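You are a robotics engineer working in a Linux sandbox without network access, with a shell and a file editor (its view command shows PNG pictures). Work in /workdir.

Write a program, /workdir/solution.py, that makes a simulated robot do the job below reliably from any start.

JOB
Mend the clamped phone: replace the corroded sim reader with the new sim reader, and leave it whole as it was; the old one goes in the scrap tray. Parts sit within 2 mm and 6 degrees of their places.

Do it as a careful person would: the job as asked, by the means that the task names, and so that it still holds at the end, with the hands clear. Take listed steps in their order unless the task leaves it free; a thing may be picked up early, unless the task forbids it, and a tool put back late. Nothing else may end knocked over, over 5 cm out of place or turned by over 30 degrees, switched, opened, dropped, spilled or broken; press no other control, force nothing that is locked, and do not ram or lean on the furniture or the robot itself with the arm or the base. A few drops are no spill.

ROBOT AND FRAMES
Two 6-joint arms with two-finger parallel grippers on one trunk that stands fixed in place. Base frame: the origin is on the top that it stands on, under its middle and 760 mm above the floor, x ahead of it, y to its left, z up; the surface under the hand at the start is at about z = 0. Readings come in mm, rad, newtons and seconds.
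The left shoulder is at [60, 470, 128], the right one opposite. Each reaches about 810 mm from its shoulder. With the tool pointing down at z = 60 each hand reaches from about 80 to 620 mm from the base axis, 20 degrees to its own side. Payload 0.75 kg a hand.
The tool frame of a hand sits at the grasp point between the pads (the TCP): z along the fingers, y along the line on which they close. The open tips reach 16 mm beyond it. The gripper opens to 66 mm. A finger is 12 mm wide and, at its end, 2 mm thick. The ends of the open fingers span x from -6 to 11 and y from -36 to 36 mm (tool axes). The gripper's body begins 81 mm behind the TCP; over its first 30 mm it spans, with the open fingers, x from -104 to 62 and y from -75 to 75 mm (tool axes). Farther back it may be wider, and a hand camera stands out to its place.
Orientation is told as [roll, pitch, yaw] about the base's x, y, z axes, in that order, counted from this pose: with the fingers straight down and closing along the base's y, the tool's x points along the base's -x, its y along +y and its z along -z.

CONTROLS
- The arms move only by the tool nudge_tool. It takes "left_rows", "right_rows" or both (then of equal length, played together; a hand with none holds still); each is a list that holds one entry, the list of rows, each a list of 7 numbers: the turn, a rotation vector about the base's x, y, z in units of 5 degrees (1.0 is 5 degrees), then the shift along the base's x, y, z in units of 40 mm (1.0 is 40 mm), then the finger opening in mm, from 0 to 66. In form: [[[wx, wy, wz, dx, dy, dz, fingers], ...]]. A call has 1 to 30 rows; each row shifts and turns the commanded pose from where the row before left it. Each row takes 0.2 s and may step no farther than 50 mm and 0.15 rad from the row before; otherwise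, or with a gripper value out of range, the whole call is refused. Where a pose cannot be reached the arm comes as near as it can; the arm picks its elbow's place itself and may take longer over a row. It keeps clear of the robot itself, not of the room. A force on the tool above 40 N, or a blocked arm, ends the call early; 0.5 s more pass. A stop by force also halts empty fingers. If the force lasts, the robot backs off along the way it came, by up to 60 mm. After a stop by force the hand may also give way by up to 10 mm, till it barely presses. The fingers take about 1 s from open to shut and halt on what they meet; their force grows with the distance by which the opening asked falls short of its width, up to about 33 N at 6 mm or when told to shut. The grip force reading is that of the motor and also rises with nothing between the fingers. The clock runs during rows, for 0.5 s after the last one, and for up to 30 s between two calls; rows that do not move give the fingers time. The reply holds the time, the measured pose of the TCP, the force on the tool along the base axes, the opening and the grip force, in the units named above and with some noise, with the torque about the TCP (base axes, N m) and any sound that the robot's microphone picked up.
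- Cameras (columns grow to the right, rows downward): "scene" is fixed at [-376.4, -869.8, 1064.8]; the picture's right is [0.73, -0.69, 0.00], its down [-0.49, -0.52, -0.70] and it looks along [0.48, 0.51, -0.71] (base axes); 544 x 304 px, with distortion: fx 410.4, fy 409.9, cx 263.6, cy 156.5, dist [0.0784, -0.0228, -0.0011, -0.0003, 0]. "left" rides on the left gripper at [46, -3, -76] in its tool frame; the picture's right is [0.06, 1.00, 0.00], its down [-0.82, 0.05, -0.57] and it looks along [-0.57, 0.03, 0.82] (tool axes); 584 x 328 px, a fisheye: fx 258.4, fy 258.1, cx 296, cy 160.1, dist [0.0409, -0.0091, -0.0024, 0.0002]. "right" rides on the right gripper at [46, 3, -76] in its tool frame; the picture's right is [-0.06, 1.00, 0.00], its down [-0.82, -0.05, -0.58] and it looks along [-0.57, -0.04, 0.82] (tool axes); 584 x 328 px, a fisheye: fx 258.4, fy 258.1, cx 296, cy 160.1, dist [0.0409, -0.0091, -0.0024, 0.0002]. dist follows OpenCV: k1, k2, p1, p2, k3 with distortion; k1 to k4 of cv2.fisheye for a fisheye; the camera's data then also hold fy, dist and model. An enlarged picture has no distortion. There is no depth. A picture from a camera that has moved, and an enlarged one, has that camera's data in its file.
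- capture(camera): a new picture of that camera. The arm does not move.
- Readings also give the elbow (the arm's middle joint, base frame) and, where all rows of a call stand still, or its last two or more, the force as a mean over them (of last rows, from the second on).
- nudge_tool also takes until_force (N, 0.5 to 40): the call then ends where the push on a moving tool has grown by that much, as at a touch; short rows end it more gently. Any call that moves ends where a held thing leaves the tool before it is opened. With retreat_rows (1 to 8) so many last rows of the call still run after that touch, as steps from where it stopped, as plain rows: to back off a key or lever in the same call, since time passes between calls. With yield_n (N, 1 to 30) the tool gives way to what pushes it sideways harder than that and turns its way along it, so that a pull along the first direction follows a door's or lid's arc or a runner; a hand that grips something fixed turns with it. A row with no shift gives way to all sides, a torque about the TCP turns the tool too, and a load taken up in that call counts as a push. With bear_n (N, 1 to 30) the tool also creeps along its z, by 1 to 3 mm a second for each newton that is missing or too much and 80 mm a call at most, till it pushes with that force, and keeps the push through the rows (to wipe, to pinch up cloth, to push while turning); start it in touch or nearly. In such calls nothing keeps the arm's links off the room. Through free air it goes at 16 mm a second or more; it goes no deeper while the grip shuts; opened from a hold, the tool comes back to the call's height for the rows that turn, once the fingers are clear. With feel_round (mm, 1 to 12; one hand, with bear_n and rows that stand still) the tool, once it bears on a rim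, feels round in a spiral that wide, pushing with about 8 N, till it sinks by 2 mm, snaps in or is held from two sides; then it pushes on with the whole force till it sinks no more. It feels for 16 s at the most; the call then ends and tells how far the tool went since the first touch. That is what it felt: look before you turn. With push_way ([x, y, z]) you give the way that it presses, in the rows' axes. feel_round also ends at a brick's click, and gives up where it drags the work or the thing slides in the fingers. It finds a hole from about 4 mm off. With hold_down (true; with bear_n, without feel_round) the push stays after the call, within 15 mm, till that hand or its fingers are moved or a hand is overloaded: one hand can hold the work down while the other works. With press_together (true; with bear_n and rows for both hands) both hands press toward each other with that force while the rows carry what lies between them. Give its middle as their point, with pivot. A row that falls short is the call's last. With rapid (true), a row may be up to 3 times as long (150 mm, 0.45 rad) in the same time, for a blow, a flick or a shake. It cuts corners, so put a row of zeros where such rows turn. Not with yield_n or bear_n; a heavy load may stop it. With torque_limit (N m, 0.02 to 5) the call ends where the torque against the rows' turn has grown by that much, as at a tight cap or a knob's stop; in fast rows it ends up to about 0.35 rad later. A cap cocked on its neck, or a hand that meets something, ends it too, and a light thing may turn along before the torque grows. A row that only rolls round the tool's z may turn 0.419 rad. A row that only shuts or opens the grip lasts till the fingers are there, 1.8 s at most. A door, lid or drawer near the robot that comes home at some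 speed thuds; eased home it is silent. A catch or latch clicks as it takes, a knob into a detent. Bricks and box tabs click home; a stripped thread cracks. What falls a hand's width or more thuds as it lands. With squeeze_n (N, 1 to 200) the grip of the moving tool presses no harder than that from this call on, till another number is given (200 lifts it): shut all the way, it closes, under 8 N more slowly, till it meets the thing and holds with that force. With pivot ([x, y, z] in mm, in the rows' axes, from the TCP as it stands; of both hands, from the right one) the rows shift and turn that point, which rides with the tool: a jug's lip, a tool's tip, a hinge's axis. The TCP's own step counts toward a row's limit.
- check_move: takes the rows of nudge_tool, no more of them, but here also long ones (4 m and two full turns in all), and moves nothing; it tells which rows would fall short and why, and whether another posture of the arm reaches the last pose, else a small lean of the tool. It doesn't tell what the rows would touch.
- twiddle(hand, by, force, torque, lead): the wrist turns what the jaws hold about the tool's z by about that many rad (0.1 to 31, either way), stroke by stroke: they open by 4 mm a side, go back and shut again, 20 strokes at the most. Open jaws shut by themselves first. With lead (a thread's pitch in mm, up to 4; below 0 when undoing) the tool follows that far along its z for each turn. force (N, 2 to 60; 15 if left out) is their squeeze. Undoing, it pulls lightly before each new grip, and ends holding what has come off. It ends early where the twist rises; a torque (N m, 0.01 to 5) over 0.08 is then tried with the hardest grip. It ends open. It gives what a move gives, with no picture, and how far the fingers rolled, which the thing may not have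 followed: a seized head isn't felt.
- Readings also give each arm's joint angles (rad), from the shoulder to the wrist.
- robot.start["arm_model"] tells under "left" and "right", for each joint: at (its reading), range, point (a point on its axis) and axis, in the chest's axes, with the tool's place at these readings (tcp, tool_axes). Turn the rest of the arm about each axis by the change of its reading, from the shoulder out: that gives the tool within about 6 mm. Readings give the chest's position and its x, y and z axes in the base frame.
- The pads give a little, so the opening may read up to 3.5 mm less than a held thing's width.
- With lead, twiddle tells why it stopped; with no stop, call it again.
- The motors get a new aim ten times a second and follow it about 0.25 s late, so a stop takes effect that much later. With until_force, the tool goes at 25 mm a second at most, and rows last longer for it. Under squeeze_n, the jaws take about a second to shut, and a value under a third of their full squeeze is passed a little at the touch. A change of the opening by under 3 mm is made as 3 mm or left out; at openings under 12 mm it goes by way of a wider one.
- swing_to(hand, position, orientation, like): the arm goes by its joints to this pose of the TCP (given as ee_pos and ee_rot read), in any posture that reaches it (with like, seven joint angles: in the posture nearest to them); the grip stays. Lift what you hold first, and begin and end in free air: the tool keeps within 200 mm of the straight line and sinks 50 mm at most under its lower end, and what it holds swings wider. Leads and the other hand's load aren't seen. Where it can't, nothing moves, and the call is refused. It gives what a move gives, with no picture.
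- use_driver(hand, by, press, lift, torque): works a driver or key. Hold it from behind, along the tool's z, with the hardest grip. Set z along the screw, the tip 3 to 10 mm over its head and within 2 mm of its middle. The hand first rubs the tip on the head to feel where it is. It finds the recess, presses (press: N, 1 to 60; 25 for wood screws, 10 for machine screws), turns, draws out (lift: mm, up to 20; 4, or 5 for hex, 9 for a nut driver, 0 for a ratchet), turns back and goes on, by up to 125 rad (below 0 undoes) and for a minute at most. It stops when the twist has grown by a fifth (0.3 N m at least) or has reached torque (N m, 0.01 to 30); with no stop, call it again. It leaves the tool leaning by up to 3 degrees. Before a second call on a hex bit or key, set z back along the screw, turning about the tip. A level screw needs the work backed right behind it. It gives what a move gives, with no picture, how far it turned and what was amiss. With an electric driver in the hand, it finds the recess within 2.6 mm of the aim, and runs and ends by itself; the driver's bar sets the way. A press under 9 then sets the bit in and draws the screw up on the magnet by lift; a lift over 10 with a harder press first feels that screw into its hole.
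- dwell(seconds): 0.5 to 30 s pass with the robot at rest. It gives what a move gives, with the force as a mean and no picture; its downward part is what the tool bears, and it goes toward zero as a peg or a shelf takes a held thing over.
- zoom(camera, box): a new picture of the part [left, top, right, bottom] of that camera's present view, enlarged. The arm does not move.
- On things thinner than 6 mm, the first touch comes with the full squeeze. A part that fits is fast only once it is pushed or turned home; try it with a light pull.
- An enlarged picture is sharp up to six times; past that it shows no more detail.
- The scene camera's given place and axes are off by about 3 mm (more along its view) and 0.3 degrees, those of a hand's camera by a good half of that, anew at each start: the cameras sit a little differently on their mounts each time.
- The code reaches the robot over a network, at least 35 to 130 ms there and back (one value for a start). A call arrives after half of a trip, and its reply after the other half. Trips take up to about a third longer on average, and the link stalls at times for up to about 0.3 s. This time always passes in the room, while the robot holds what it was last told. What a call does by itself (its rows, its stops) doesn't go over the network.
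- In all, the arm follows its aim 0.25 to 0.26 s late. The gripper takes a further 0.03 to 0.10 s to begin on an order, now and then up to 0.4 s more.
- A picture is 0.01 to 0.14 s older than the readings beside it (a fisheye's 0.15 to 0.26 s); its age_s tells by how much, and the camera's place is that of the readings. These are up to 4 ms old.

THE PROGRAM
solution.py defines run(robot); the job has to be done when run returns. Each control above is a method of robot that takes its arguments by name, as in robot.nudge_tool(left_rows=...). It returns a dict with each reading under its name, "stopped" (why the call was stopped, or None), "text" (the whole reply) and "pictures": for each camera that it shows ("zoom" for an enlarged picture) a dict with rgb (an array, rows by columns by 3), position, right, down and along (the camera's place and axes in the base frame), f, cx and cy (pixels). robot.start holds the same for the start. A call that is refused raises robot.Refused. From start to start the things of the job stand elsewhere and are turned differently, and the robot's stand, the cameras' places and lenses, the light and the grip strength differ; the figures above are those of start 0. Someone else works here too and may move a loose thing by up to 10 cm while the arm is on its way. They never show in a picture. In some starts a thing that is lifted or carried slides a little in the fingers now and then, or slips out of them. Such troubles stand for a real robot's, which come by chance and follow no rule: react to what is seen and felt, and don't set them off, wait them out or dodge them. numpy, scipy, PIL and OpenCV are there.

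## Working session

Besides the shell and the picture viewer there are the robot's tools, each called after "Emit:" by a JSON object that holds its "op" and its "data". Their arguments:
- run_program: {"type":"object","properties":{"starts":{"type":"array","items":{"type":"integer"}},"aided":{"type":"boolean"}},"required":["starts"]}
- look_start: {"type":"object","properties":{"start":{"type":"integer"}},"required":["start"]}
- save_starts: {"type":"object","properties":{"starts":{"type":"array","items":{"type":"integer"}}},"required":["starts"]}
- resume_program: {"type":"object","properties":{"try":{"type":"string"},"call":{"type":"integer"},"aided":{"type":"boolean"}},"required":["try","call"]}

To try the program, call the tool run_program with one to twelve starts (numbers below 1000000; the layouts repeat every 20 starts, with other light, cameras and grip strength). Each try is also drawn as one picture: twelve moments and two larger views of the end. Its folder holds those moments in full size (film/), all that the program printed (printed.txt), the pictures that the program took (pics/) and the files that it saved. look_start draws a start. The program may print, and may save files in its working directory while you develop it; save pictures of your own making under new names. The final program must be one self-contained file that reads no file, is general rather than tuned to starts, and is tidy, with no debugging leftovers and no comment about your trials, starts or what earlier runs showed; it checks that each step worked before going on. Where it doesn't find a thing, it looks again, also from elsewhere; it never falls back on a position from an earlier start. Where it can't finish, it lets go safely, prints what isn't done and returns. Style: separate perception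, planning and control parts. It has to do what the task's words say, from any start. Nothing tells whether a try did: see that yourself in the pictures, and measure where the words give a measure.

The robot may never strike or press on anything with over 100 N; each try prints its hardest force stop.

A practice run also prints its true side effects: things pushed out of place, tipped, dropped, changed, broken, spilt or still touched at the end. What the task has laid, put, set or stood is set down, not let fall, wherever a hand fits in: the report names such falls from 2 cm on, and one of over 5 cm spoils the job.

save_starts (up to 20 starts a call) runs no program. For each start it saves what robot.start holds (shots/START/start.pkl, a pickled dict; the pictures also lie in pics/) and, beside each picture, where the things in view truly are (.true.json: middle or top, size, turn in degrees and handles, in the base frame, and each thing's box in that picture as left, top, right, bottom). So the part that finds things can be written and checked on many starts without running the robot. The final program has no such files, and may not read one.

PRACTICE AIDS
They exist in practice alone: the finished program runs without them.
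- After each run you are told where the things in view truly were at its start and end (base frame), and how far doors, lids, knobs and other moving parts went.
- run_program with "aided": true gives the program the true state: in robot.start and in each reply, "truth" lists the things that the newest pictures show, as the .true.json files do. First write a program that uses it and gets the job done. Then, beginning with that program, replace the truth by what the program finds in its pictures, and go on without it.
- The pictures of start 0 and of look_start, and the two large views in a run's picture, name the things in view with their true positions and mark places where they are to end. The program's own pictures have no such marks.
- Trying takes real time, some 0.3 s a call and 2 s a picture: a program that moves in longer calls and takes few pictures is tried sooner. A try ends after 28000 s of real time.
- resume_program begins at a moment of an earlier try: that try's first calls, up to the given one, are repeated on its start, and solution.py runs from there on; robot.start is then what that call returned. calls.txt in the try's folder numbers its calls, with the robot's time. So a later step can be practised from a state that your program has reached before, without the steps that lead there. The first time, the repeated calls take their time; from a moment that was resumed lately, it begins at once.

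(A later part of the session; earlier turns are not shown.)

```bash
cd /workdir && ls -la . src runs runs/008_start0 runs/008_start0/pics && cat runs/008_start0/printed.txt
```

```text
.:
total 140
drwxr-xr-x  7 agent agent  4096 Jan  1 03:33 .
drwxr-xr-x 22 root  root   4096 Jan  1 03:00 ..
-rw-r--r--  1 agent agent   584 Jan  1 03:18 an1.py
-rw-r--r--  1 agent agent   420 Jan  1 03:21 an2.py
-rw-r--r--  1 agent agent  1181 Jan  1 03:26 an3.py
-rw-r--r--  1 agent agent   672 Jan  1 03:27 an4.py
-rw-r--r--  1 agent agent   895 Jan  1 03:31 an5.py
-rwxr-xr-x  1 agent agent   103 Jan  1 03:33 build.sh
-rw-r--r--  1 agent agent  1187 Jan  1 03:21 cam.py
-rw-r--r--  1 agent agent   936 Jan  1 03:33 dbg.py
-rw-r--r--  1 agent agent  3305 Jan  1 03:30 dev.py
-rw-r--r--  1 agent agent  3231 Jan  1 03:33 exp.py
-rw-r--r--  1 agent agent  6493 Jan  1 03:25 fit.py
-rw-r--r--  1 agent agent  1787 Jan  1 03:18 kin.py
-rw-r--r--  1 agent agent  2425 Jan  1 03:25 m1.py
-rw-r--r--  1 agent agent  2286 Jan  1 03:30 m2.py
-rw-r--r--  1 agent agent   638 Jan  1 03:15 mont.py
drwxr-xr-x  2 agent agent  4096 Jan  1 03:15 pics
-rw-r--r--  1 agent agent  5850 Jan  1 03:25 poses005.pkl
drwxr-xr-x  9 agent agent  4096 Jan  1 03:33 runs
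drwxr-xr-x 22 agent agent  4096 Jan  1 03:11 shots
-rw-r--r--  1 agent agent 29528 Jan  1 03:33 solution.py
drwxr-xr-x  2 agent agent  4096 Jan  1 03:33 src
drwxr-xr-x  3 agent agent  4096 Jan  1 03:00 start0
-rw-r--r--  1 agent agent  1664 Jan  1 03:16 xlib.py

runs:
total 36
drwxr-xr-x 9 agent agent 4096 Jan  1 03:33 .
drwxr-xr-x 7 agent agent 4096 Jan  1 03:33 ..
drwxr-xr-x 4 agent agent 4096 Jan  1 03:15 002_start9
drwxr-xr-x 4 agent agent 4096 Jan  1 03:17 003_start1
drwxr-xr-x 4 agent agent 4096 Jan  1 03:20 004_start0
drwxr-xr-x 4 agent agent 4096 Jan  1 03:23 005_start0
drwxr-xr-x 4 agent agent 4096 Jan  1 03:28 006_start0
drwxr-xr-x 4 agent agent 4096 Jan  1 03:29 007_start0
drwxr-xr-x 4 agent agent 4096 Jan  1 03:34 008_start0

runs/008_start0:
total 1808
drwxr-xr-x 4 agent agent    4096 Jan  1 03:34 .
drwxr-xr-x 9 agent agent    4096 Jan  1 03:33 ..
-rw-r--r-- 1 agent agent    1517 Jan  1  1970 calls.txt
drwxr-xr-x 2 agent agent    4096 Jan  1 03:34 film
-rw-r--r-- 1 agent agent 1465599 Jan  1  1970 film.png
-rw-r--r-- 1 agent agent  316749 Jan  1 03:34 log.pkl
drwxr-xr-x 2 agent agent    4096 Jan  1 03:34 pics
-rw-r--r-- 1 agent agent   11346 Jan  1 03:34 printed.txt
-rw-r--r-- 1 agent agent   29528 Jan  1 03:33 solution.py

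runs/008_start0/pics:
total 7044
drwxr-xr-x 2 agent agent   4096 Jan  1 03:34 .
drwxr-xr-x 4 agent agent   4096 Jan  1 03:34 ..
-rw-r--r-- 1 agent agent    271 Jan  1  1970 000_left.json
-rw-r--r-- 1 agent agent 268813 Jan  1  1970 000_left.png
-rw-r--r-- 1 agent agent    274 Jan  1  1970 000_right.json
-rw-r--r-- 1 agent agent 293199 Jan  1  1970 000_right.png
-rw-r--r-- 1 agent agent    277 Jan  1  1970 000_scene.json
-rw-r--r-- 1 agent agent 280192 Jan  1  1970 000_scene.png
-rw-r--r-- 1 agent agent    194 Jan  1  1970 003_zoom.json
-rw-r--r-- 1 agent agent 442972 Jan  1  1970 003_zoom.png
-rw-r--r-- 1 agent agent    271 Jan  1  1970 004_right.json
-rw-r--r-- 1 agent agent 293424 Jan  1  1970 004_right.png
-rw-r--r-- 1 agent agent    194 Jan  1  1970 005_zoom.json
-rw-r--r-- 1 agent agent 442409 Jan  1  1970 005_zoom.png
-rw-r--r-- 1 agent agent    197 Jan  1  1970 008_zoom.json
-rw-r--r-- 1 agent agent 427048 Jan  1  1970 008_zoom.png
-rw-r--r-- 1 agent agent    198 Jan  1  1970 018_zoom.json
-rw-r--r-- 1 agent agent 417311 Jan  1  1970 018_zoom.png
-rw-r--r-- 1 agent agent    198 Jan  1  1970 031_zoom.json
-rw-r--r-- 1 agent agent 431410 Jan  1  1970 031_zoom.png
-rw-r--r-- 1 agent agent    196 Jan  1  1970 033_zoom.json
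-rw-r--r-- 1 agent agent 426363 Jan  1  1970 033_zoom.png
-rw-r--r-- 1 agent agent    275 Jan  1  1970 048_right.json
-rw-r--r-- 1 agent agent 263891 Jan  1  1970 048_right.png
-rw-r--r-- 1 agent agent    272 Jan  1  1970 058_right.json
-rw-r--r-- 1 agent agent 266591 Jan  1  1970 058_right.png
-rw-r--r-- 1 agent agent    273 Jan  1  1970 062_right.json
-rw-r--r-- 1 agent agent 264901 Jan  1  1970 062_right.png
-rw-r--r-- 1 agent agent    272 Jan  1  1970 070_right.json
-rw-r--r-- 1 agent agent 254244 Jan  1  1970 070_right.png
-rw-r--r-- 1 agent agent    197 Jan  1  1970 078_zoom.json
-rw-r--r-- 1 agent agent 433184 Jan  1  1970 078_zoom.png
-rw-r--r-- 1 agent agent    198 Jan  1  1970 081_zoom.json
-rw-r--r-- 1 agent agent 428670 Jan  1  1970 081_zoom.png
-rw-r--r-- 1 agent agent    197 Jan  1  1970 084_zoom.json
-rw-r--r-- 1 agent agent 488434 Jan  1  1970 084_zoom.png
-rw-r--r-- 1 agent agent    194 Jan  1  1970 087_zoom.json
-rw-r--r-- 1 agent agent 502144 Jan  1  1970 087_zoom.png
-rw-r--r-- 1 agent agent    194 Jan  1  1970 090_zoom.json
-rw-r--r-- 1 agent agent 458431 Jan  1  1970 090_zoom.png

src:
total 48
drwxr-xr-x 2 agent agent 4096 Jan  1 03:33 .
drwxr-xr-x 7 agent agent 4096 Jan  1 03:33 ..
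-rw-r--r-- 1 agent agent  608 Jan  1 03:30 00_head.py
-rw-r--r-- 1 agent agent 1754 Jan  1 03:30 10_geometry.py
-rw-r--r-- 1 agent agent 9234 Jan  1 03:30 20_tracking.py
-rw-r--r-- 1 agent agent 2494 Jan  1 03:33 30_models.py
-rw-r--r-- 1 agent agent 6811 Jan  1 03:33 50_arm.py
-rw-r--r-- 1 agent agent 4460 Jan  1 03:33 55_eyes.py
   go left [ 0.85  0.34 -2.29] [0.17 0.17 0.11] [ -3.5  -16.     4.     1.01  -1.5   -2.  ]
   go right [1.31 0.75 5.19] [ 0.17 -0.4  -0.07] [ 3.5 16.  -4.  -1.5 -1.5 -2. ]
  [3 zoom]
fingers right [-3.36 -0.47  2.3   0.   -0.   -0.  ] 0.96
  [4 capture]
  [5 zoom]
phone 302 1.0 [ 1.8   2.97 -3.33] [-1.49 -3.35 -0.3 ]
  survey [279.17  17.18  -1.49] [ 0.   -0.18 -0.08  3.65  0.49 -0.01]
   go right [1.17 2.08 0.43] [ 0.43 -0.41 -0.05] [ 3.5 16.  -4.  -1.5 -1.5 -2. ]
  [7 zoom]
phone 283 1.0 [ 1.12 -0.68  0.59] [-0.3   0.12 -0.05]
  survey [282.31  18.85  -1.54] [-0.    0.07 -0.42  3.68  0.33  2.82]
   go right [-0.54  0.36  1.21] [ 0.13 -0.28  0.01] [ 3.5 16.  -4.  -1.5 -1.5  2. ]
   go right [-0.42 -0.73  0.69] [-0.01  0.16  0.06] [ 2.51  0.41 -4.    1.29  1.5  -0.76]
   go right [-0.65 -0.36  0.4 ] [ 0.16  0.17 -0.  ] [-3.14  0.08 -4.    1.5   1.5  -2.  ]
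   go right [ 0.68 -0.17 -0.98] [ 0.25 -0.23  0.03] [-1.98 -0.4  -0.1  -0.74 -1.5  -1.97]
   go right [ 0.66 -0.27 -1.08] [ 0.24 -0.17  0.03] [-2.72  0.11  4.   -1.5  -1.5  -2.  ]
   go right [ 0.43 -1.06 -1.07] [-0.05 -0.08 -0.01] [-3.5   0.82  4.   -1.5  -1.43 -2.  ]
   go right [ 0.44 -0.96 -1.16] [-0.06 -0.07 -0.12] [-3.5   0.89  4.   -1.5  -1.5  -0.45]
   go right [-1.01  1.48  0.3 ] [0.46 0.13 0.15] [-2.71 -0.08  2.52  1.5  -1.5  -0.88]
  [16 zoom]
phone 223 1.0 [-0.05 -0.84 -0.29] [-0.16  0.18 -0.04]
  survey [281.99  17.11  -1.55] [ 0.   -0.35  0.29  3.63 -0.01  3.07]
   go right [ 0.22 -0.01 -0.67] [-0.07  0.02 -0.12] [-0.35 16.    4.    1.07 -1.5   0.3 ]
   go right [0.23 0.51 0.14] [-0.02  0.03 -0.11] [-1.44 -0.16  3.84  0.14 -1.5   2.  ]
   go right [ 0.09 -0.95 -1.95] [-0.71  0.16 -0.11] [-0.86 -0.03  4.   -1.48 -1.5   2.  ]
   go right [ 0.06 -1.27 -0.85] [-0.83  0.21 -0.09] [-0.23  0.05  4.   -1.5  -0.58  2.  ]
   go right [-0.16  0.63  0.59] [-0.48  0.41  0.25] [-1.03  0.16  1.26  1.5   1.5  -2.  ]
   go right [0.8  1.98 3.62] [ 0.14 -0.07  0.41] [-0.61 14.74 -4.    1.5   1.5  -2.  ]
   go right [-0.77  0.36 -0.53] [ 0.09  0.22 -0.05] [ 1.71 -1.66  1.5   1.5  -1.5  -1.52]
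   go right [-0.35 -0.91 -0.77] [-0.18  0.02 -0.03] [ 0.4   0.08  4.    0.33 -0.5   0.99]
   go right [ 0.06 -0.02  1.33] [-0.18  0.03 -0.01] [ 1.    0.23 -0.19 -1.5   1.5   2.  ]
   go right [0.49 0.74 1.42] [ 0.   -0.07 -0.02] [ 0.6   0.49 -4.   -1.5   1.5   1.55]
  [27 zoom]
phone 217 0.99 [ 0.17 -0.33  0.04] [ 0.04  0.02 -0.02]
  survey [282.15  17.01  -1.55] [ 0.   -0.33  0.25  3.61  0.02  3.17]
grip 46.8 32.8 [282.23  15.71  26.15] [5. 9. 0.]
  [29 zoom]
phone 189 1.0 [-0.01 -0.35 -0.09] [ 0.03 -0.13 -0.02]
  survey [282.    16.78  -1.55] [ 0.   -0.35  0.28  3.62  0.03  3.23]
pull [281.88  15.56  26.28] [-3.5 -6.9 -8.3] 46.8
pull [281.28  13.98  26.91] [-3.4 -8.2 -9.7] 46.8
pull [280.38  12.14  28.05] [ -4.2 -11.2 -11.2] 46.8
pull [280.66  12.51  30.15] [ -4.9 -11.9 -11.1] 46.8
pull [280.43  11.88  31.16] [ -4.   -8.4 -11.3] 46.8
pull [280.53  12.39  33.76] [ -4.4  -9.5 -13.1] 46.8
pull [280.41  12.36  34.97] [ -2.9  -8.1 -12.9] 46.8
pull [280.27  12.15  36.58] [ -2.4  -6.5 -13.3] 46.8
pull [280.14  12.02  39.07] [ -1.1  -5.9 -12.9] 46.8
pull [279.73  12.34  42.  ] [ -1.8  -5.6 -14.2] 46.8
pull [280.62  13.98  46.27] [ -3.9  -7.4 -12.6] 46.8
  [41 capture]
   go right [1.17 0.29 9.52] [ 1.2  -0.51 -0.14] [ -3.5  -16.     4.     1.5   -1.5    0.83]
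   go right [ 0.85 -0.19  9.21] [ 0.97 -0.53 -0.13] [ -3.5  -16.     4.    -1.02  -1.     2.  ]
  [44 t=42] stopped in row 1 (right hand): the force on the tool passed its limit at 40 N (the readings are from after the stop); the commanded pose is now the measured one ['stops so far: 1, the hardest at 40 N', 'stopped in row 1 (right hand): the force on the tool passed its limit at 40 N (the readings are from after the stop); the commanded pose is now the measured one']
   go right [ 0.15  0.95 11.65] [ 1.08 -0.46 -0.05] [ 0.35 16.    1.21  1.5   1.5  -2.  ]
  [45 t=43] None ['stops so far: 1, the hardest at 40 N']
   go right [ 0.66  1.39 11.73] [ 1.26 -0.5  -0.  ] [  0.91 -16.     3.32   1.5    1.24   2.  ]
  [46 t=44] None ['stops so far: 1, the hardest at 40 N']
   go right [ 0.82  2.67 12.01] [ 1.5  -0.71 -0.  ] [ -1.23 -16.    -0.01   1.32  -1.5   -1.  ]
  [47 t=45] stopped in row 1 (right hand): the force on the tool passed its limit at 40 N (the readings are from after the stop); the commanded pose is now the measured one ['stops so far: 2, the hardest at 40 N', 'stopped in row 1 (right hand): the force on the tool passed its limit at 40 N (the readings are from after the stop); the commanded pose is now the measured one']
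   go right [ 1.21  3.07 14.1 ] [ 1.51 -0.71  0.02] [ 0.53 16.    0.85  1.1   1.5  -1.84]
  [48 t=46] None ['stops so far: 2, the hardest at 40 N']
   go right [ 0.73  2.83 11.82] [ 1.44 -0.66 -0.06] [  1.8  -16.    -1.97  -0.28  -1.5    2.  ]
  [49 t=46] None ['stops so far: 2, the hardest at 40 N']
   go right [ 0.27  1.66 10.34] [ 1.19 -0.45 -0.07] [  2.56 -16.     4.     1.5   -1.5    2.  ]
  [50 capture]
   TRUTH {'name': 'new sim reader', 'centre': [295.0, 170.0, 18.0], 'size': [20.0, 16.0, 5.0], 'yaw': -90.0, 'tilt': 0, 'foot_top_z': [16.0, 21.0]}
   TRUTH {'name': 'battery cover', 'centre': [293.0, 10.0, 55.0], 'size': [112.0, 48.0, 13.0], 'yaw': -90.0, 'tilt': 1, 'foot_top_z': [48.0, 63.0]}
  [51 t=48] stopped in row 2 (right hand): the force on the tool passed its limit at 40 N (the readings are from after the stop); the commanded pose is now the measured one ['heard: pop', 'stops so far: 3, the hardest at 40 N', 'stopped in row 2 (right hand): the force on the tool passed its limit at 40 N (the readings are from after the stop); the commanded pose is now the measured one']
   go right [-87.44 -32.91  15.08] [ 1.51 -0.34 -0.85] [ 0.68 16.    4.    0.24  1.5  -2.  ]
  [52 t=49] None ['stops so far: 3, the hardest at 40 N']
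   go right [ -4.3   -4.25 -12.08] [-1.33  0.29 -0.3 ] [  3.5 -16.    4.   -0.6  -1.5   2. ]
  [53 t=50] None ['stops so far: 3, the hardest at 40 N']
   go right [0.37 0.95 1.77] [0.02 0.1  0.34] [ 2.57 16.    4.    0.3   1.5   2.  ]
  [54 capture]
  [55 t=51] None ['stops so far: 3, the hardest at 40 N']
   go right [-0.16  0.13  0.58] [0.05 0.13 0.12] [-3.5 16.   4.   1.5 -1.5 -2. ]
down [190.16 -20.13  19.42] [0.2 2.3 3. ]
  [56 t=52] None ['stops so far: 3, the hardest at 40 N']
   go right [ 0.62 -0.39 -0.32] [ 0.17 -0.23 -0.34] [-0.86 14.02  4.   -1.5  -1.5   2.  ]
down [189.38 -19.61  10.32] [0.7 2.7 4.9]
  [57 t=53] None ['stops so far: 3, the hardest at 40 N']
   go right [-1.13 -0.44 -0.6 ] [-0.36 -0.12 -0.15] [ 1.03 -0.66  4.   -1.5  -1.5   2.  ]
down [191.13 -19.56   6.6 ] [2.  7.3 0.5]
  [58 t=54] None ['stops so far: 3, the hardest at 40 N']
   go right [-1.42  0.35 -0.92] [-0.67  0.16  0.47] [ 3.5  1.3  4.  -0.4 -1.5 -2. ]
  [59 t=55] None ['stops so far: 3, the hardest at 40 N']
   go right [-1.1   0.33 -0.9 ] [-0.52  0.34  0.29] [ 3.5 16.  -4.   1.5  1.5 -2. ]
down [191.1  -20.33   3.9 ] [-0.3 -2.3  3.6]
  [60 t=56] None ['stops so far: 3, the hardest at 40 N']
  [61 capture]
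   TRUTH {'name': 'keypad phone battery', 'centre': [283.0, -5.0, 33.0], 'size': [54.0, 36.0, 6.0], 'yaw': -91.0, 'tilt': 0, 'foot_top_z': [30.0, 36.0]}
   TRUTH {'name': 'new sim reader', 'centre': [295.0, 170.0, 18.0], 'size': [20.0, 16.0, 5.0], 'yaw': -90.0, 'tilt': 0, 'foot_top_z': [16.0, 21.0]}
   TRUTH {'name': 'battery cover', 'centre': [200.0, -25.0, 7.0], 'size': [112.0, 48.0, 13.0], 'yaw': -91.0, 'tilt': 0, 'foot_top_z': [0.0, 13.0]}
  [62 t=58] None ['stops so far: 3, the hardest at 40 N']
   go right [ 2.17 -1.08  2.99] [ 0.4  -0.3  -0.48] [ -0.22 -16.    -4.    -1.41   1.5    2.  ]
  [63 t=59] None ['stops so far: 3, the hardest at 40 N']
  [64 t=61] None ['stops so far: 3, the hardest at 40 N']
   go right [ 0.15 -3.07  2.41] [ 0.36 -0.28 -0.16] [-3.5 16.  -4.  -1.5  1.5 -2. ]
  [65 t=62] None ['stops so far: 3, the hardest at 40 N']
   go right [ 1.   -1.72 -3.14] [-0.23 -0.04 -0.14] [ -3.5  -11.33   4.    -1.5    0.29   1.85]
  [66 t=63] None ['stops so far: 3, the hardest at 40 N']
   go right [0.53 1.27 2.35] [ 0.18 -0.18  0.02] [-2.76  2.77  4.   -1.5   1.5   1.04]
  [67 zoom]
   TRUTH {'name': 'keypad phone battery', 'centre': [283.0, -5.0, 33.0], 'size': [54.0, 36.0, 6.0], 'yaw': -91.0, 'tilt': 0, 'foot_top_z': [30.0, 36.0]}
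   TRUTH {'name': 'new sim reader', 'centre': [295.0, 170.0, 18.0], 'size': [20.0, 16.0, 5.0], 'yaw': -90.0, 'tilt': 0, 'foot_top_z': [16.0, 21.0]}
   TRUTH {'name': 'battery cover', 'centre': [200.0, -25.0, 7.0], 'size': [112.0, 48.0, 13.0], 'yaw': -91.0, 'tilt': 0, 'foot_top_z': [0.0, 13.0]}
  [68 t=65] None ['stops so far: 3, the hardest at 40 N']
   go right [-0.84 -0.29 -3.14] [-0.52  0.46 -0.1 ] [ 3.5 16.  -4.   1.5 -1.5  2. ]
  [69 t=66] None ['stops so far: 3, the hardest at 40 N']
   go right [-0.32  0.99  0.76] [-0.32  0.36  0.11] [-0.75  0.23  0.63  1.5  -1.   -1.03]
  [70 zoom]
   TRUTH {'name': 'keypad phone battery', 'centre': [283.0, -5.0, 33.0], 'size': [54.0, 36.0, 6.0], 'yaw': -91.0, 'tilt': 0, 'foot_top_z': [30.0, 36.0]}
   TRUTH {'name': 'new sim reader', 'centre': [295.0, 170.0, 18.0], 'size': [20.0, 16.0, 5.0], 'yaw': -90.0, 'tilt': 0, 'foot_top_z': [16.0, 21.0]}
   TRUTH {'name': 'battery cover', 'centre': [200.0, -25.0, 7.0], 'size': [112.0, 48.0, 13.0], 'yaw': -91.0, 'tilt': 0, 'foot_top_z': [0.0, 13.0]}
  [71 t=68] None ['stops so far: 3, the hardest at 40 N']
   go right [2.24 1.35 0.57] [ 0.37 -1.35  0.37] [ 1.81 16.   -4.    1.5   1.5  -2.  ]
  [72 zoom]
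   TRUTH {'name': 'keypad phone battery', 'centre': [283.0, -5.0, 33.0], 'size': [54.0, 36.0, 6.0], 'yaw': -91.0, 'tilt': 0, 'foot_top_z': [30.0, 36.0]}
   TRUTH {'name': 'new sim reader', 'centre': [295.0, 170.0, 18.0], 'size': [20.0, 16.0, 5.0], 'yaw': -90.0, 'tilt': 0, 'foot_top_z': [16.0, 21.0]}
   TRUTH {'name': 'battery cover', 'centre': [200.0, -25.0, 7.0], 'size': [112.0, 48.0, 13.0], 'yaw': -91.0, 'tilt': 0, 'foot_top_z': [0.0, 13.0]}
  [73 t=72] None ['stops so far: 3, the hardest at 40 N']
   go right [-3.52 -0.78 -2.24] [ 0.06  2.31 -0.1 ] [  3.5 -16.    4.   -1.5  -1.5   2. ]
  [74 t=73] None ['stops so far: 3, the hardest at 40 N']
   go right [-1.03  0.65  0.  ] [-0.14  0.52  0.47] [-1.69  0.66  3.15  1.5   0.87 -2.  ]
  [75 zoom]
   TRUTH {'name': 'keypad phone battery', 'centre': [283.0, -5.0, 33.0], 'size': [54.0, 36.0, 6.0], 'yaw': -91.0, 'tilt': 0, 'foot_top_z': [30.0, 36.0]}
   TRUTH {'name': 'new sim reader', 'centre': [295.0, 170.0, 18.0], 'size': [20.0, 16.0, 5.0], 'yaw': -90.0, 'tilt': 0, 'foot_top_z': [16.0, 21.0]}
   TRUTH {'name': 'battery cover', 'centre': [200.0, -25.0, 7.0], 'size': [112.0, 48.0, 13.0], 'yaw': -91.0, 'tilt': 0, 'foot_top_z': [0.0, 13.0]}
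  [76 t=75] None ['stops so far: 3, the hardest at 40 N']
   go right [-0.63  1.28  1.64] [ 1.32 -0.44 -0.18] [-3.17 16.   -4.    1.5   1.5   2.  ]
  [77 zoom]
   TRUTH {'name': 'keypad phone battery', 'centre': [283.0, -5.0, 33.0], 'size': [54.0, 36.0, 6.0], 'yaw': -91.0, 'tilt': 0, 'foot_top_z': [30.0, 36.0]}
   TRUTH {'name': 'new sim reader', 'centre': [295.0, 170.0, 18.0], 'size': [20.0, 16.0, 5.0], 'yaw': -90.0, 'tilt': 0, 'foot_top_z': [16.0, 21.0]}
   TRUTH {'name': 'battery cover', 'centre': [200.0, -25.0, 7.0], 'size': [112.0, 48.0, 13.0], 'yaw': -91.0, 'tilt': 0, 'foot_top_z': [0.0, 13.0]}
```

```bash
cd /workdir && cat src/00_head.py src/10_geometry.py src/20_tracking.py src/30_models.py
```

```text
"""Replace the corroded SIM reader of a clamped phone with a new one.

The cover and the battery come off and are laid aside, the old reader goes into the scrap tray, and the new
reader, the battery and the cover are pressed home. The arms' readings are several degrees off, so every
grip and every fit is aimed by matching models of the parts to the hand cameras' pictures.

Lengths are in mm, angles in rad, forces in N; a pose is a 4 x 4 matrix.
"""
from dataclasses import dataclass

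import cv2
import numpy as np
from scipy.ndimage import gaussian_filter1d
from scipy.spatial.transform import Rotation


# ======================================================================================================
# Geometry
# ======================================================================================================

UP = np.array([0.0, 0.0, 1.0])
POINTING_DOWN = np.diag([-1.0, 1.0, -1.0])


def rot(vector):
    """The rotation matrix of a rotation vector."""
    return cv2.Rodrigues(np.asarray(vector, float))[0]


def rotvec(matrix):
    return Rotation.from_matrix(matrix).as_rotvec()


def pose(rotation=None, position=(0, 0, 0)):
    result = np.eye(4)
    if rotation is not None:
        result[:3, :3] = rotation
    result[:3, 3] = position
    return result


def flat_pose(x, y, z, yaw):
    return pose(rot(UP * yaw), (x, y, z))


def shift(x=0.0, y=0.0, z=0.0):
    return pose(None, (x, y, z))


def inv(a):
    return pose(a[:3, :3].T, -a[:3, :3].T @ a[:3, 3])


def apply(a, points):
    return np.asarray(points, float) @ a[:3, :3].T + a[:3, 3]


def from_step(step):
    """The pose made of a shift and a rotation vector."""
    return pose(rot(step[3:]), step[:3])


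def to_step(a):
    return np.r_[a[:3, 3], rotvec(a[:3, :3])]


def gap(goal, now):
    """The shift and the turn, along the outer axes, that lead from one pose to another."""
    return np.r_[goal[:3, 3] - now[:3, 3], rotvec(goal[:3, :3] @ now[:3, :3].T)]


def moved(a, step):
    return pose(rot(step[3:]) @ a[:3, :3], a[:3, 3] + step[:3])


def yaw_of(a):
    return np.arctan2(a[1, 0], a[0, 0])


def tilt_of(a):
    return np.arccos(np.clip(a[2, 2], -1, 1))


def wrapped(angle, period=2 * np.pi):
    return (angle + period / 2) % period - period / 2


def unit(vectors):
    return vectors / (np.linalg.norm(vectors, axis=-1, keepdims=True) + 1e-12)


# ======================================================================================================
# Perception: pictures and edge matching
# ======================================================================================================

class View:
    """A picture with its lens, a fisheye or a pinhole. `camera` is its pose as the robot reads it."""

    def __init__(self, picture):
        self.rgb = np.asarray(picture["rgb"], np.float32)
        self.focal = np.array([picture["f"], picture.get("fy", picture["f"])])
        self.centre = np.array([picture["cx"], picture["cy"]])
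        self.fisheye = np.array(picture["dist"]) if picture.get("model") == "fisheye" else None
        axes = np.array([picture["right"], picture["down"], picture["along"]]).T
        self.camera = pose(Rotation.from_matrix(axes).as_matrix(), picture["position"])
        self.size = np.array(self.rgb.shape[1::-1])
        self.blind = np.zeros(self.rgb.shape[:2], np.uint8)

    def _stretch(self, angle):
        return 1 + sum(k * angle ** (2 * i + 2) for i, k in enumerate(self.fisheye))

    def project(self, points):
        points = np.asarray(points, float)
        if self.fisheye is None:
            return points[..., :2] / np.maximum(points[..., 2:], 1e-3) * self.focal + self.centre
        radius = np.maximum(np.hypot(points[..., 0], points[..., 1]), 1e-9)
        angle = np.arctan2(radius, points[..., 2])
        return points[..., :2] * (angle * self._stretch(angle) / radius)[..., None] * self.focal + self.centre

    def rays(self, pixels):
        flat = (np.asarray(pixels, float) - self.centre) / self.focal
        if self.fisheye is None:
            return unit(np.concatenate([flat, np.ones_like(flat[..., :1])], -1))
        radius = np.maximum(np.linalg.norm(flat, axis=-1, keepdims=True), 1e-9)
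        angle = radius
        for _ in range(8):
            angle = radius / self._stretch(angle)
        return np.concatenate([flat * np.sin(angle) / radius, np.cos(angle)], -1)

    def colours(self, pixels):
        pixels = np.asarray(pixels, np.float32)
        grid = pixels if pixels.ndim == 3 else pixels[None]
        found = cv2.remap(self.rgb, grid, None, cv2.INTER_LINEAR, borderMode=cv2.BORDER_REPLICATE)
        return found if pixels.ndim == 3 else found[0]

    def shows(self, pixels):
        """Which pixels lie in the picture and are not covered."""
        inside = np.all((pixels > 3) & (pixels < self.size - 4), axis=-1)
        at = np.clip(np.round(pixels), 0, self.size - 1).astype(int)
        return inside & (self.blind[at[..., 1], at[..., 0]] == 0)

    def cover(self, corners, margin=3):
        """Marks what a convex body, given by its corners in the camera's frame, hides."""
        share = np.linspace(0, 1, 7)[:, None, None, None]
        between = (corners[None, :, None] * share + corners[None, None] * (1 - share)).reshape(-1, 3)
        hull = cv2.convexHull(np.clip(self.project(between[between[:, 2] > 5]), -5000, 5000).astype(np.int32))
        cv2.fillConvexPoly(self.blind, hull, 1)
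        cv2.polylines(self.blind, [hull], True, 1, 2 * margin)


class Edges:
    """Samples along a model's edges: place, direction along, direction outward, and the mix of red, green
    and blue that falls off outward."""

    def __init__(self, points, along, outward, tint):
        self.points = np.asarray(points, float).reshape(-1, 3)
        self.along, self.outward, self.tint = (np.broadcast_to(np.asarray(a, float), self.points.shape)
                                               for a in (along, outward, tint))

    def _arrays(self):
        return self.points, self.along, self.outward, self.tint

    def __len__(self):
        return len(self.points)

    def __getitem__(self, chosen):
        return Edges(*(a[chosen] for a in self._arrays()))

    def __add__(self, other):
        return Edges(*(np.vstack(pair) for pair in zip(self._arrays(), other._arrays())))

    def facing(self, eye):
        return ((eye - self.points) * self.outward).sum(1) > 0

    def silhouette(self, eye, foot):
        """Of an upright body's top outline: where a side is in view, its foot bounds the body instead."""
        points = self.points.copy()
        points[self.facing(eye), 2] = foot
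        return Edges(points, self.along, self.outward, self.tint)

    def unhidden(self, eye, boxes):
        """The samples whose line of sight passes none of the boxes, each a pair of opposite corners."""
        sight = eye - self.points
        sight = np.where(np.abs(sight) < 1e-9, 1e-9, sight)
        seen = np.ones(len(self), bool)
        for corners in boxes:
            crossings = (np.array(corners, float)[:, None] - self.points) / sight
            enters, leaves = np.maximum(crossings.min(0).max(1), 0), crossings.max(0).min(1)
            seen &= (leaves - enters) * np.linalg.norm(sight, axis=1) < 0.3
        return self[seen]


def line(start, end, outward, tint, count):
    start, end = np.array(start, float), np.array(end, float)
    share = (np.arange(count)[:, None] + 0.5) / count
    return Edges(start + share * (end - start), unit(end - start), outward, tint)


def arc(x, y, z, radius, tint, count, begin=0.0, sweep=2 * np.pi):
    angles = begin + (np.arange(count) + 0.5) / count * sweep
    outward = np.c_[np.cos(angles), np.sin(angles), np.zeros(count)]
    return Edges(outward * radius + (x, y, z), np.cross(UP, outward), outward, tint)


def rectangle(half_x, half_y, z, tint, counts, x=0.0, y=0.0, radius=0.0):
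    """A level outline; `counts` are the samples on a side along x and on a side along y."""
    run_x, run_y = half_x - radius, half_y - radius
    sides = [line((x - run_x, y + s * half_y, z), (x + run_x, y + s * half_y, z), (0, s, 0), tint, counts[0])
             + line((x + s * half_x, y - run_y, z), (x + s * half_x, y + run_y, z), (s, 0, 0), tint, counts[1])
             for s in (-1, 1)]
    if radius > 2:
        sides += [arc(x + sx * run_x, y + sy * run_y, z, radius, tint, 3, i * np.pi / 2, np.pi / 2)
                  for i, (sx, sy) in enumerate([(1, 1), (-1, 1), (-1, -1), (1, -1)])]
    return sum(sides[1:], sides[0])


@dataclass
class Match:
    """A model's pose in the camera's frame, how sure it is, and how much of the model the picture bears out."""
    pose: np.ndarray
    information: np.ndarray
    agreeing: int
    share: float


def find_edges(view, at, edges, reach):
    """Seeks each edge across its expected line. Gives the places found, the lines' normals, and which hold."""
    pixels = view.project(apply(at, edges.points))
    tangent = unit(view.project(apply(at, edges.points + 0.1 * edges.along)) - pixels)
    normal = np.c_[tangent[:, 1], -tangent[:, 0]]
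    outward = view.project(apply(at, edges.points + 0.1 * edges.outward)) - pixels
    normal *= np.sign((normal * outward).sum(1))[:, None]
    offsets = np.arange(-reach - 3, reach + 3.01, 0.5)
    track = pixels[:, None] + offsets[None, :, None] * normal[:, None]
    profile = sum(view.colours(track + aside * tangent[:, None]) for aside in (-1.5, 0, 1.5)) / 3
    fall = -2 * gaussian_filter1d((profile * edges.tint[:, None]).sum(-1), 2, axis=1, order=1)
    peaks = np.zeros(fall.shape, bool)
    peaks[:, 1:-1] = (fall[:, 1:-1] >= fall[:, :-2]) & (fall[:, 1:-1] > fall[:, 2:])
    peaks &= view.shows(track) & (np.abs(offsets) <= reach)
    worth = np.where(peaks, fall, 0) * (1 - 0.6 * (offsets / (reach + 3)) ** 2)
    best, rows = np.clip(worth.argmax(1), 1, len(offsets) - 2), np.arange(len(edges))
    before, peak, after = (fall[rows, best + i] for i in (-1, 0, 1))
    offset = offsets[best] + 0.25 * np.clip((before - after) / np.minimum(before - 2 * peak + after, -1e-6), -2, 2)
    in_view = view.shows(pixels)
    return pixels + offset[:, None] * normal, normal, in_view & (worth.max(1) > 2.0), in_view


def match_edges(view, guess, model, spread, reaches):
    """Fits a model's pose to a picture from coarse to fine.

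    `model(eye, fine)` gives the edges seen from a place in the model's frame; `spread` tells how far the
    pose may lie from the guess along and about the model's axes; `reaches` are the search widths in pixels.
    """
    at, prior = guess, np.diag(1 / np.square(spread))
    probes = np.diag([1e-2] * 3 + [1e-4] * 3)
    for reach in reaches:
        edges = model(inv(at)[:3, 3], reach <= 4)
        found, normal, holds, in_view = find_edges(view, at, edges, reach)
        for scale in np.array([2, 2, 1, 1, 1]) * max(reach / 3, 1.0):
            pixels = view.project(apply(at, edges.points))
            miss = ((found - pixels) * normal).sum(1)
            slope = np.array([((view.project(apply(at @ from_step(p), edges.points)) - pixels) * normal).sum(1)
                              / p.sum() for p in probes]).T
            weight = holds / (1 + (miss / scale) ** 2) ** 2 / (0.4 * reach) ** 2
            information = slope.T @ (slope * weight[:, None])
            pull = slope.T @ (weight * miss) + prior @ to_step(inv(at) @ guess)
            at = at @ from_step(np.linalg.solve(information + prior, pull))
    agreeing = holds & (np.abs(miss) < 1.5)
    return Match(at, information, int(agreeing.sum()), agreeing.sum() / max(in_view.sum(), 1))


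# ======================================================================================================
# Perception: models of the things
# ======================================================================================================

RED_FALLS = (1, -1, 0)
GREY_ON_BLUE = (1.5, 0, -0.5)
ORANGE_FALLS = (1, 0, -1)
LIGHT_FALLS = (0.33, 0.33, 0.33)
DARK_FALLS = (-0.33, -0.33, -0.33)


def finger_edges(opening):
    """The fingers' outline, in the frame of the point between their tips."""
    sides = []
    for s in (-1, 1):
        pad = s * (opening / 2 - 0.05)
        sides.append(line((4, pad, 0), (-4, pad, 0), (0, -s, 0), DARK_FALLS, 12)
                     + line((-5.36, pad + 0.1 * s, -1), (-12.1, pad + 2 * s, -20), (-1, -s, 0), DARK_FALLS, 12)
                     + line((5.19, pad + 2.08 * s, -1), (8.75, pad + 11.1 * s, -20), (1, 0.3 * s, 1), DARK_FALLS, 12))
    return sides[0] + sides[1]


def finger_bodies(opening):
    """The corners of a wedge round each finger, in the same frame."""
    corners = np.array([(x + flare * up, opening / 2 + y + lean * up, -up) for up in (0, 60)
                        for x, flare in ((5, 0.22), (-5, -0.37)) for y, lean in ((0, 0.09), (1.7, 0.52))])
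    return [corners, corners * (1, -1, 1)]


def clamp_edges(eye, phone_top):
    """The clamp's plate and jaws. The frame lies on the bench under the phone's middle, x toward the screw."""
    phone, screw = ((-56, -24, 13), (56, 24, phone_top)), ((65, -5, 13), (79, 5, 24))
    plate = rectangle(78.15, 36.72, 13.4, GREY_ON_BLUE, (40, 24))
    edges = plate.unhidden(eye, [phone, screw, ((-66, -17.5, 13), (66, 17.5, 25))])
    for s in (-1, 1):
        jaw = rectangle(4.6, 16.67, 24.3, ORANGE_FALLS, (3, 12), x=s * 60.65)
        edges += jaw[~jaw.facing(eye) & (jaw.outward[:, 0] * s > -0.5)].unhidden(eye, [phone, screw])
    return edges


def cover_edges(eye, fine):
    """The battery cover; its frame lies in the middle of its rim, x toward the speaker."""
    edges = rectangle(56.0, 23.78, 13.9, RED_FALLS, (36, 16), radius=5.8).silhouette(eye, 0.0)
    edges += arc(-42.36, 0, 14.15, 5.05, (0, 0.7, 0.7), 16)
    if fine:
        for i in range(4):
            edges += rectangle(0.57, 6.06, 13.9, (-1, 0, 0), (1, 4), x=41.96 + (i - 1.5) * 2.43)
    return edges


def closed_phone_edges(eye, fine):
    cover = cover_edges(eye - (0, 0, 24.1), fine)
    return clamp_edges(eye, 38) + Edges(cover.points + (0, 0, 24.1), cover.along, cover.outward, cover.tint)
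```

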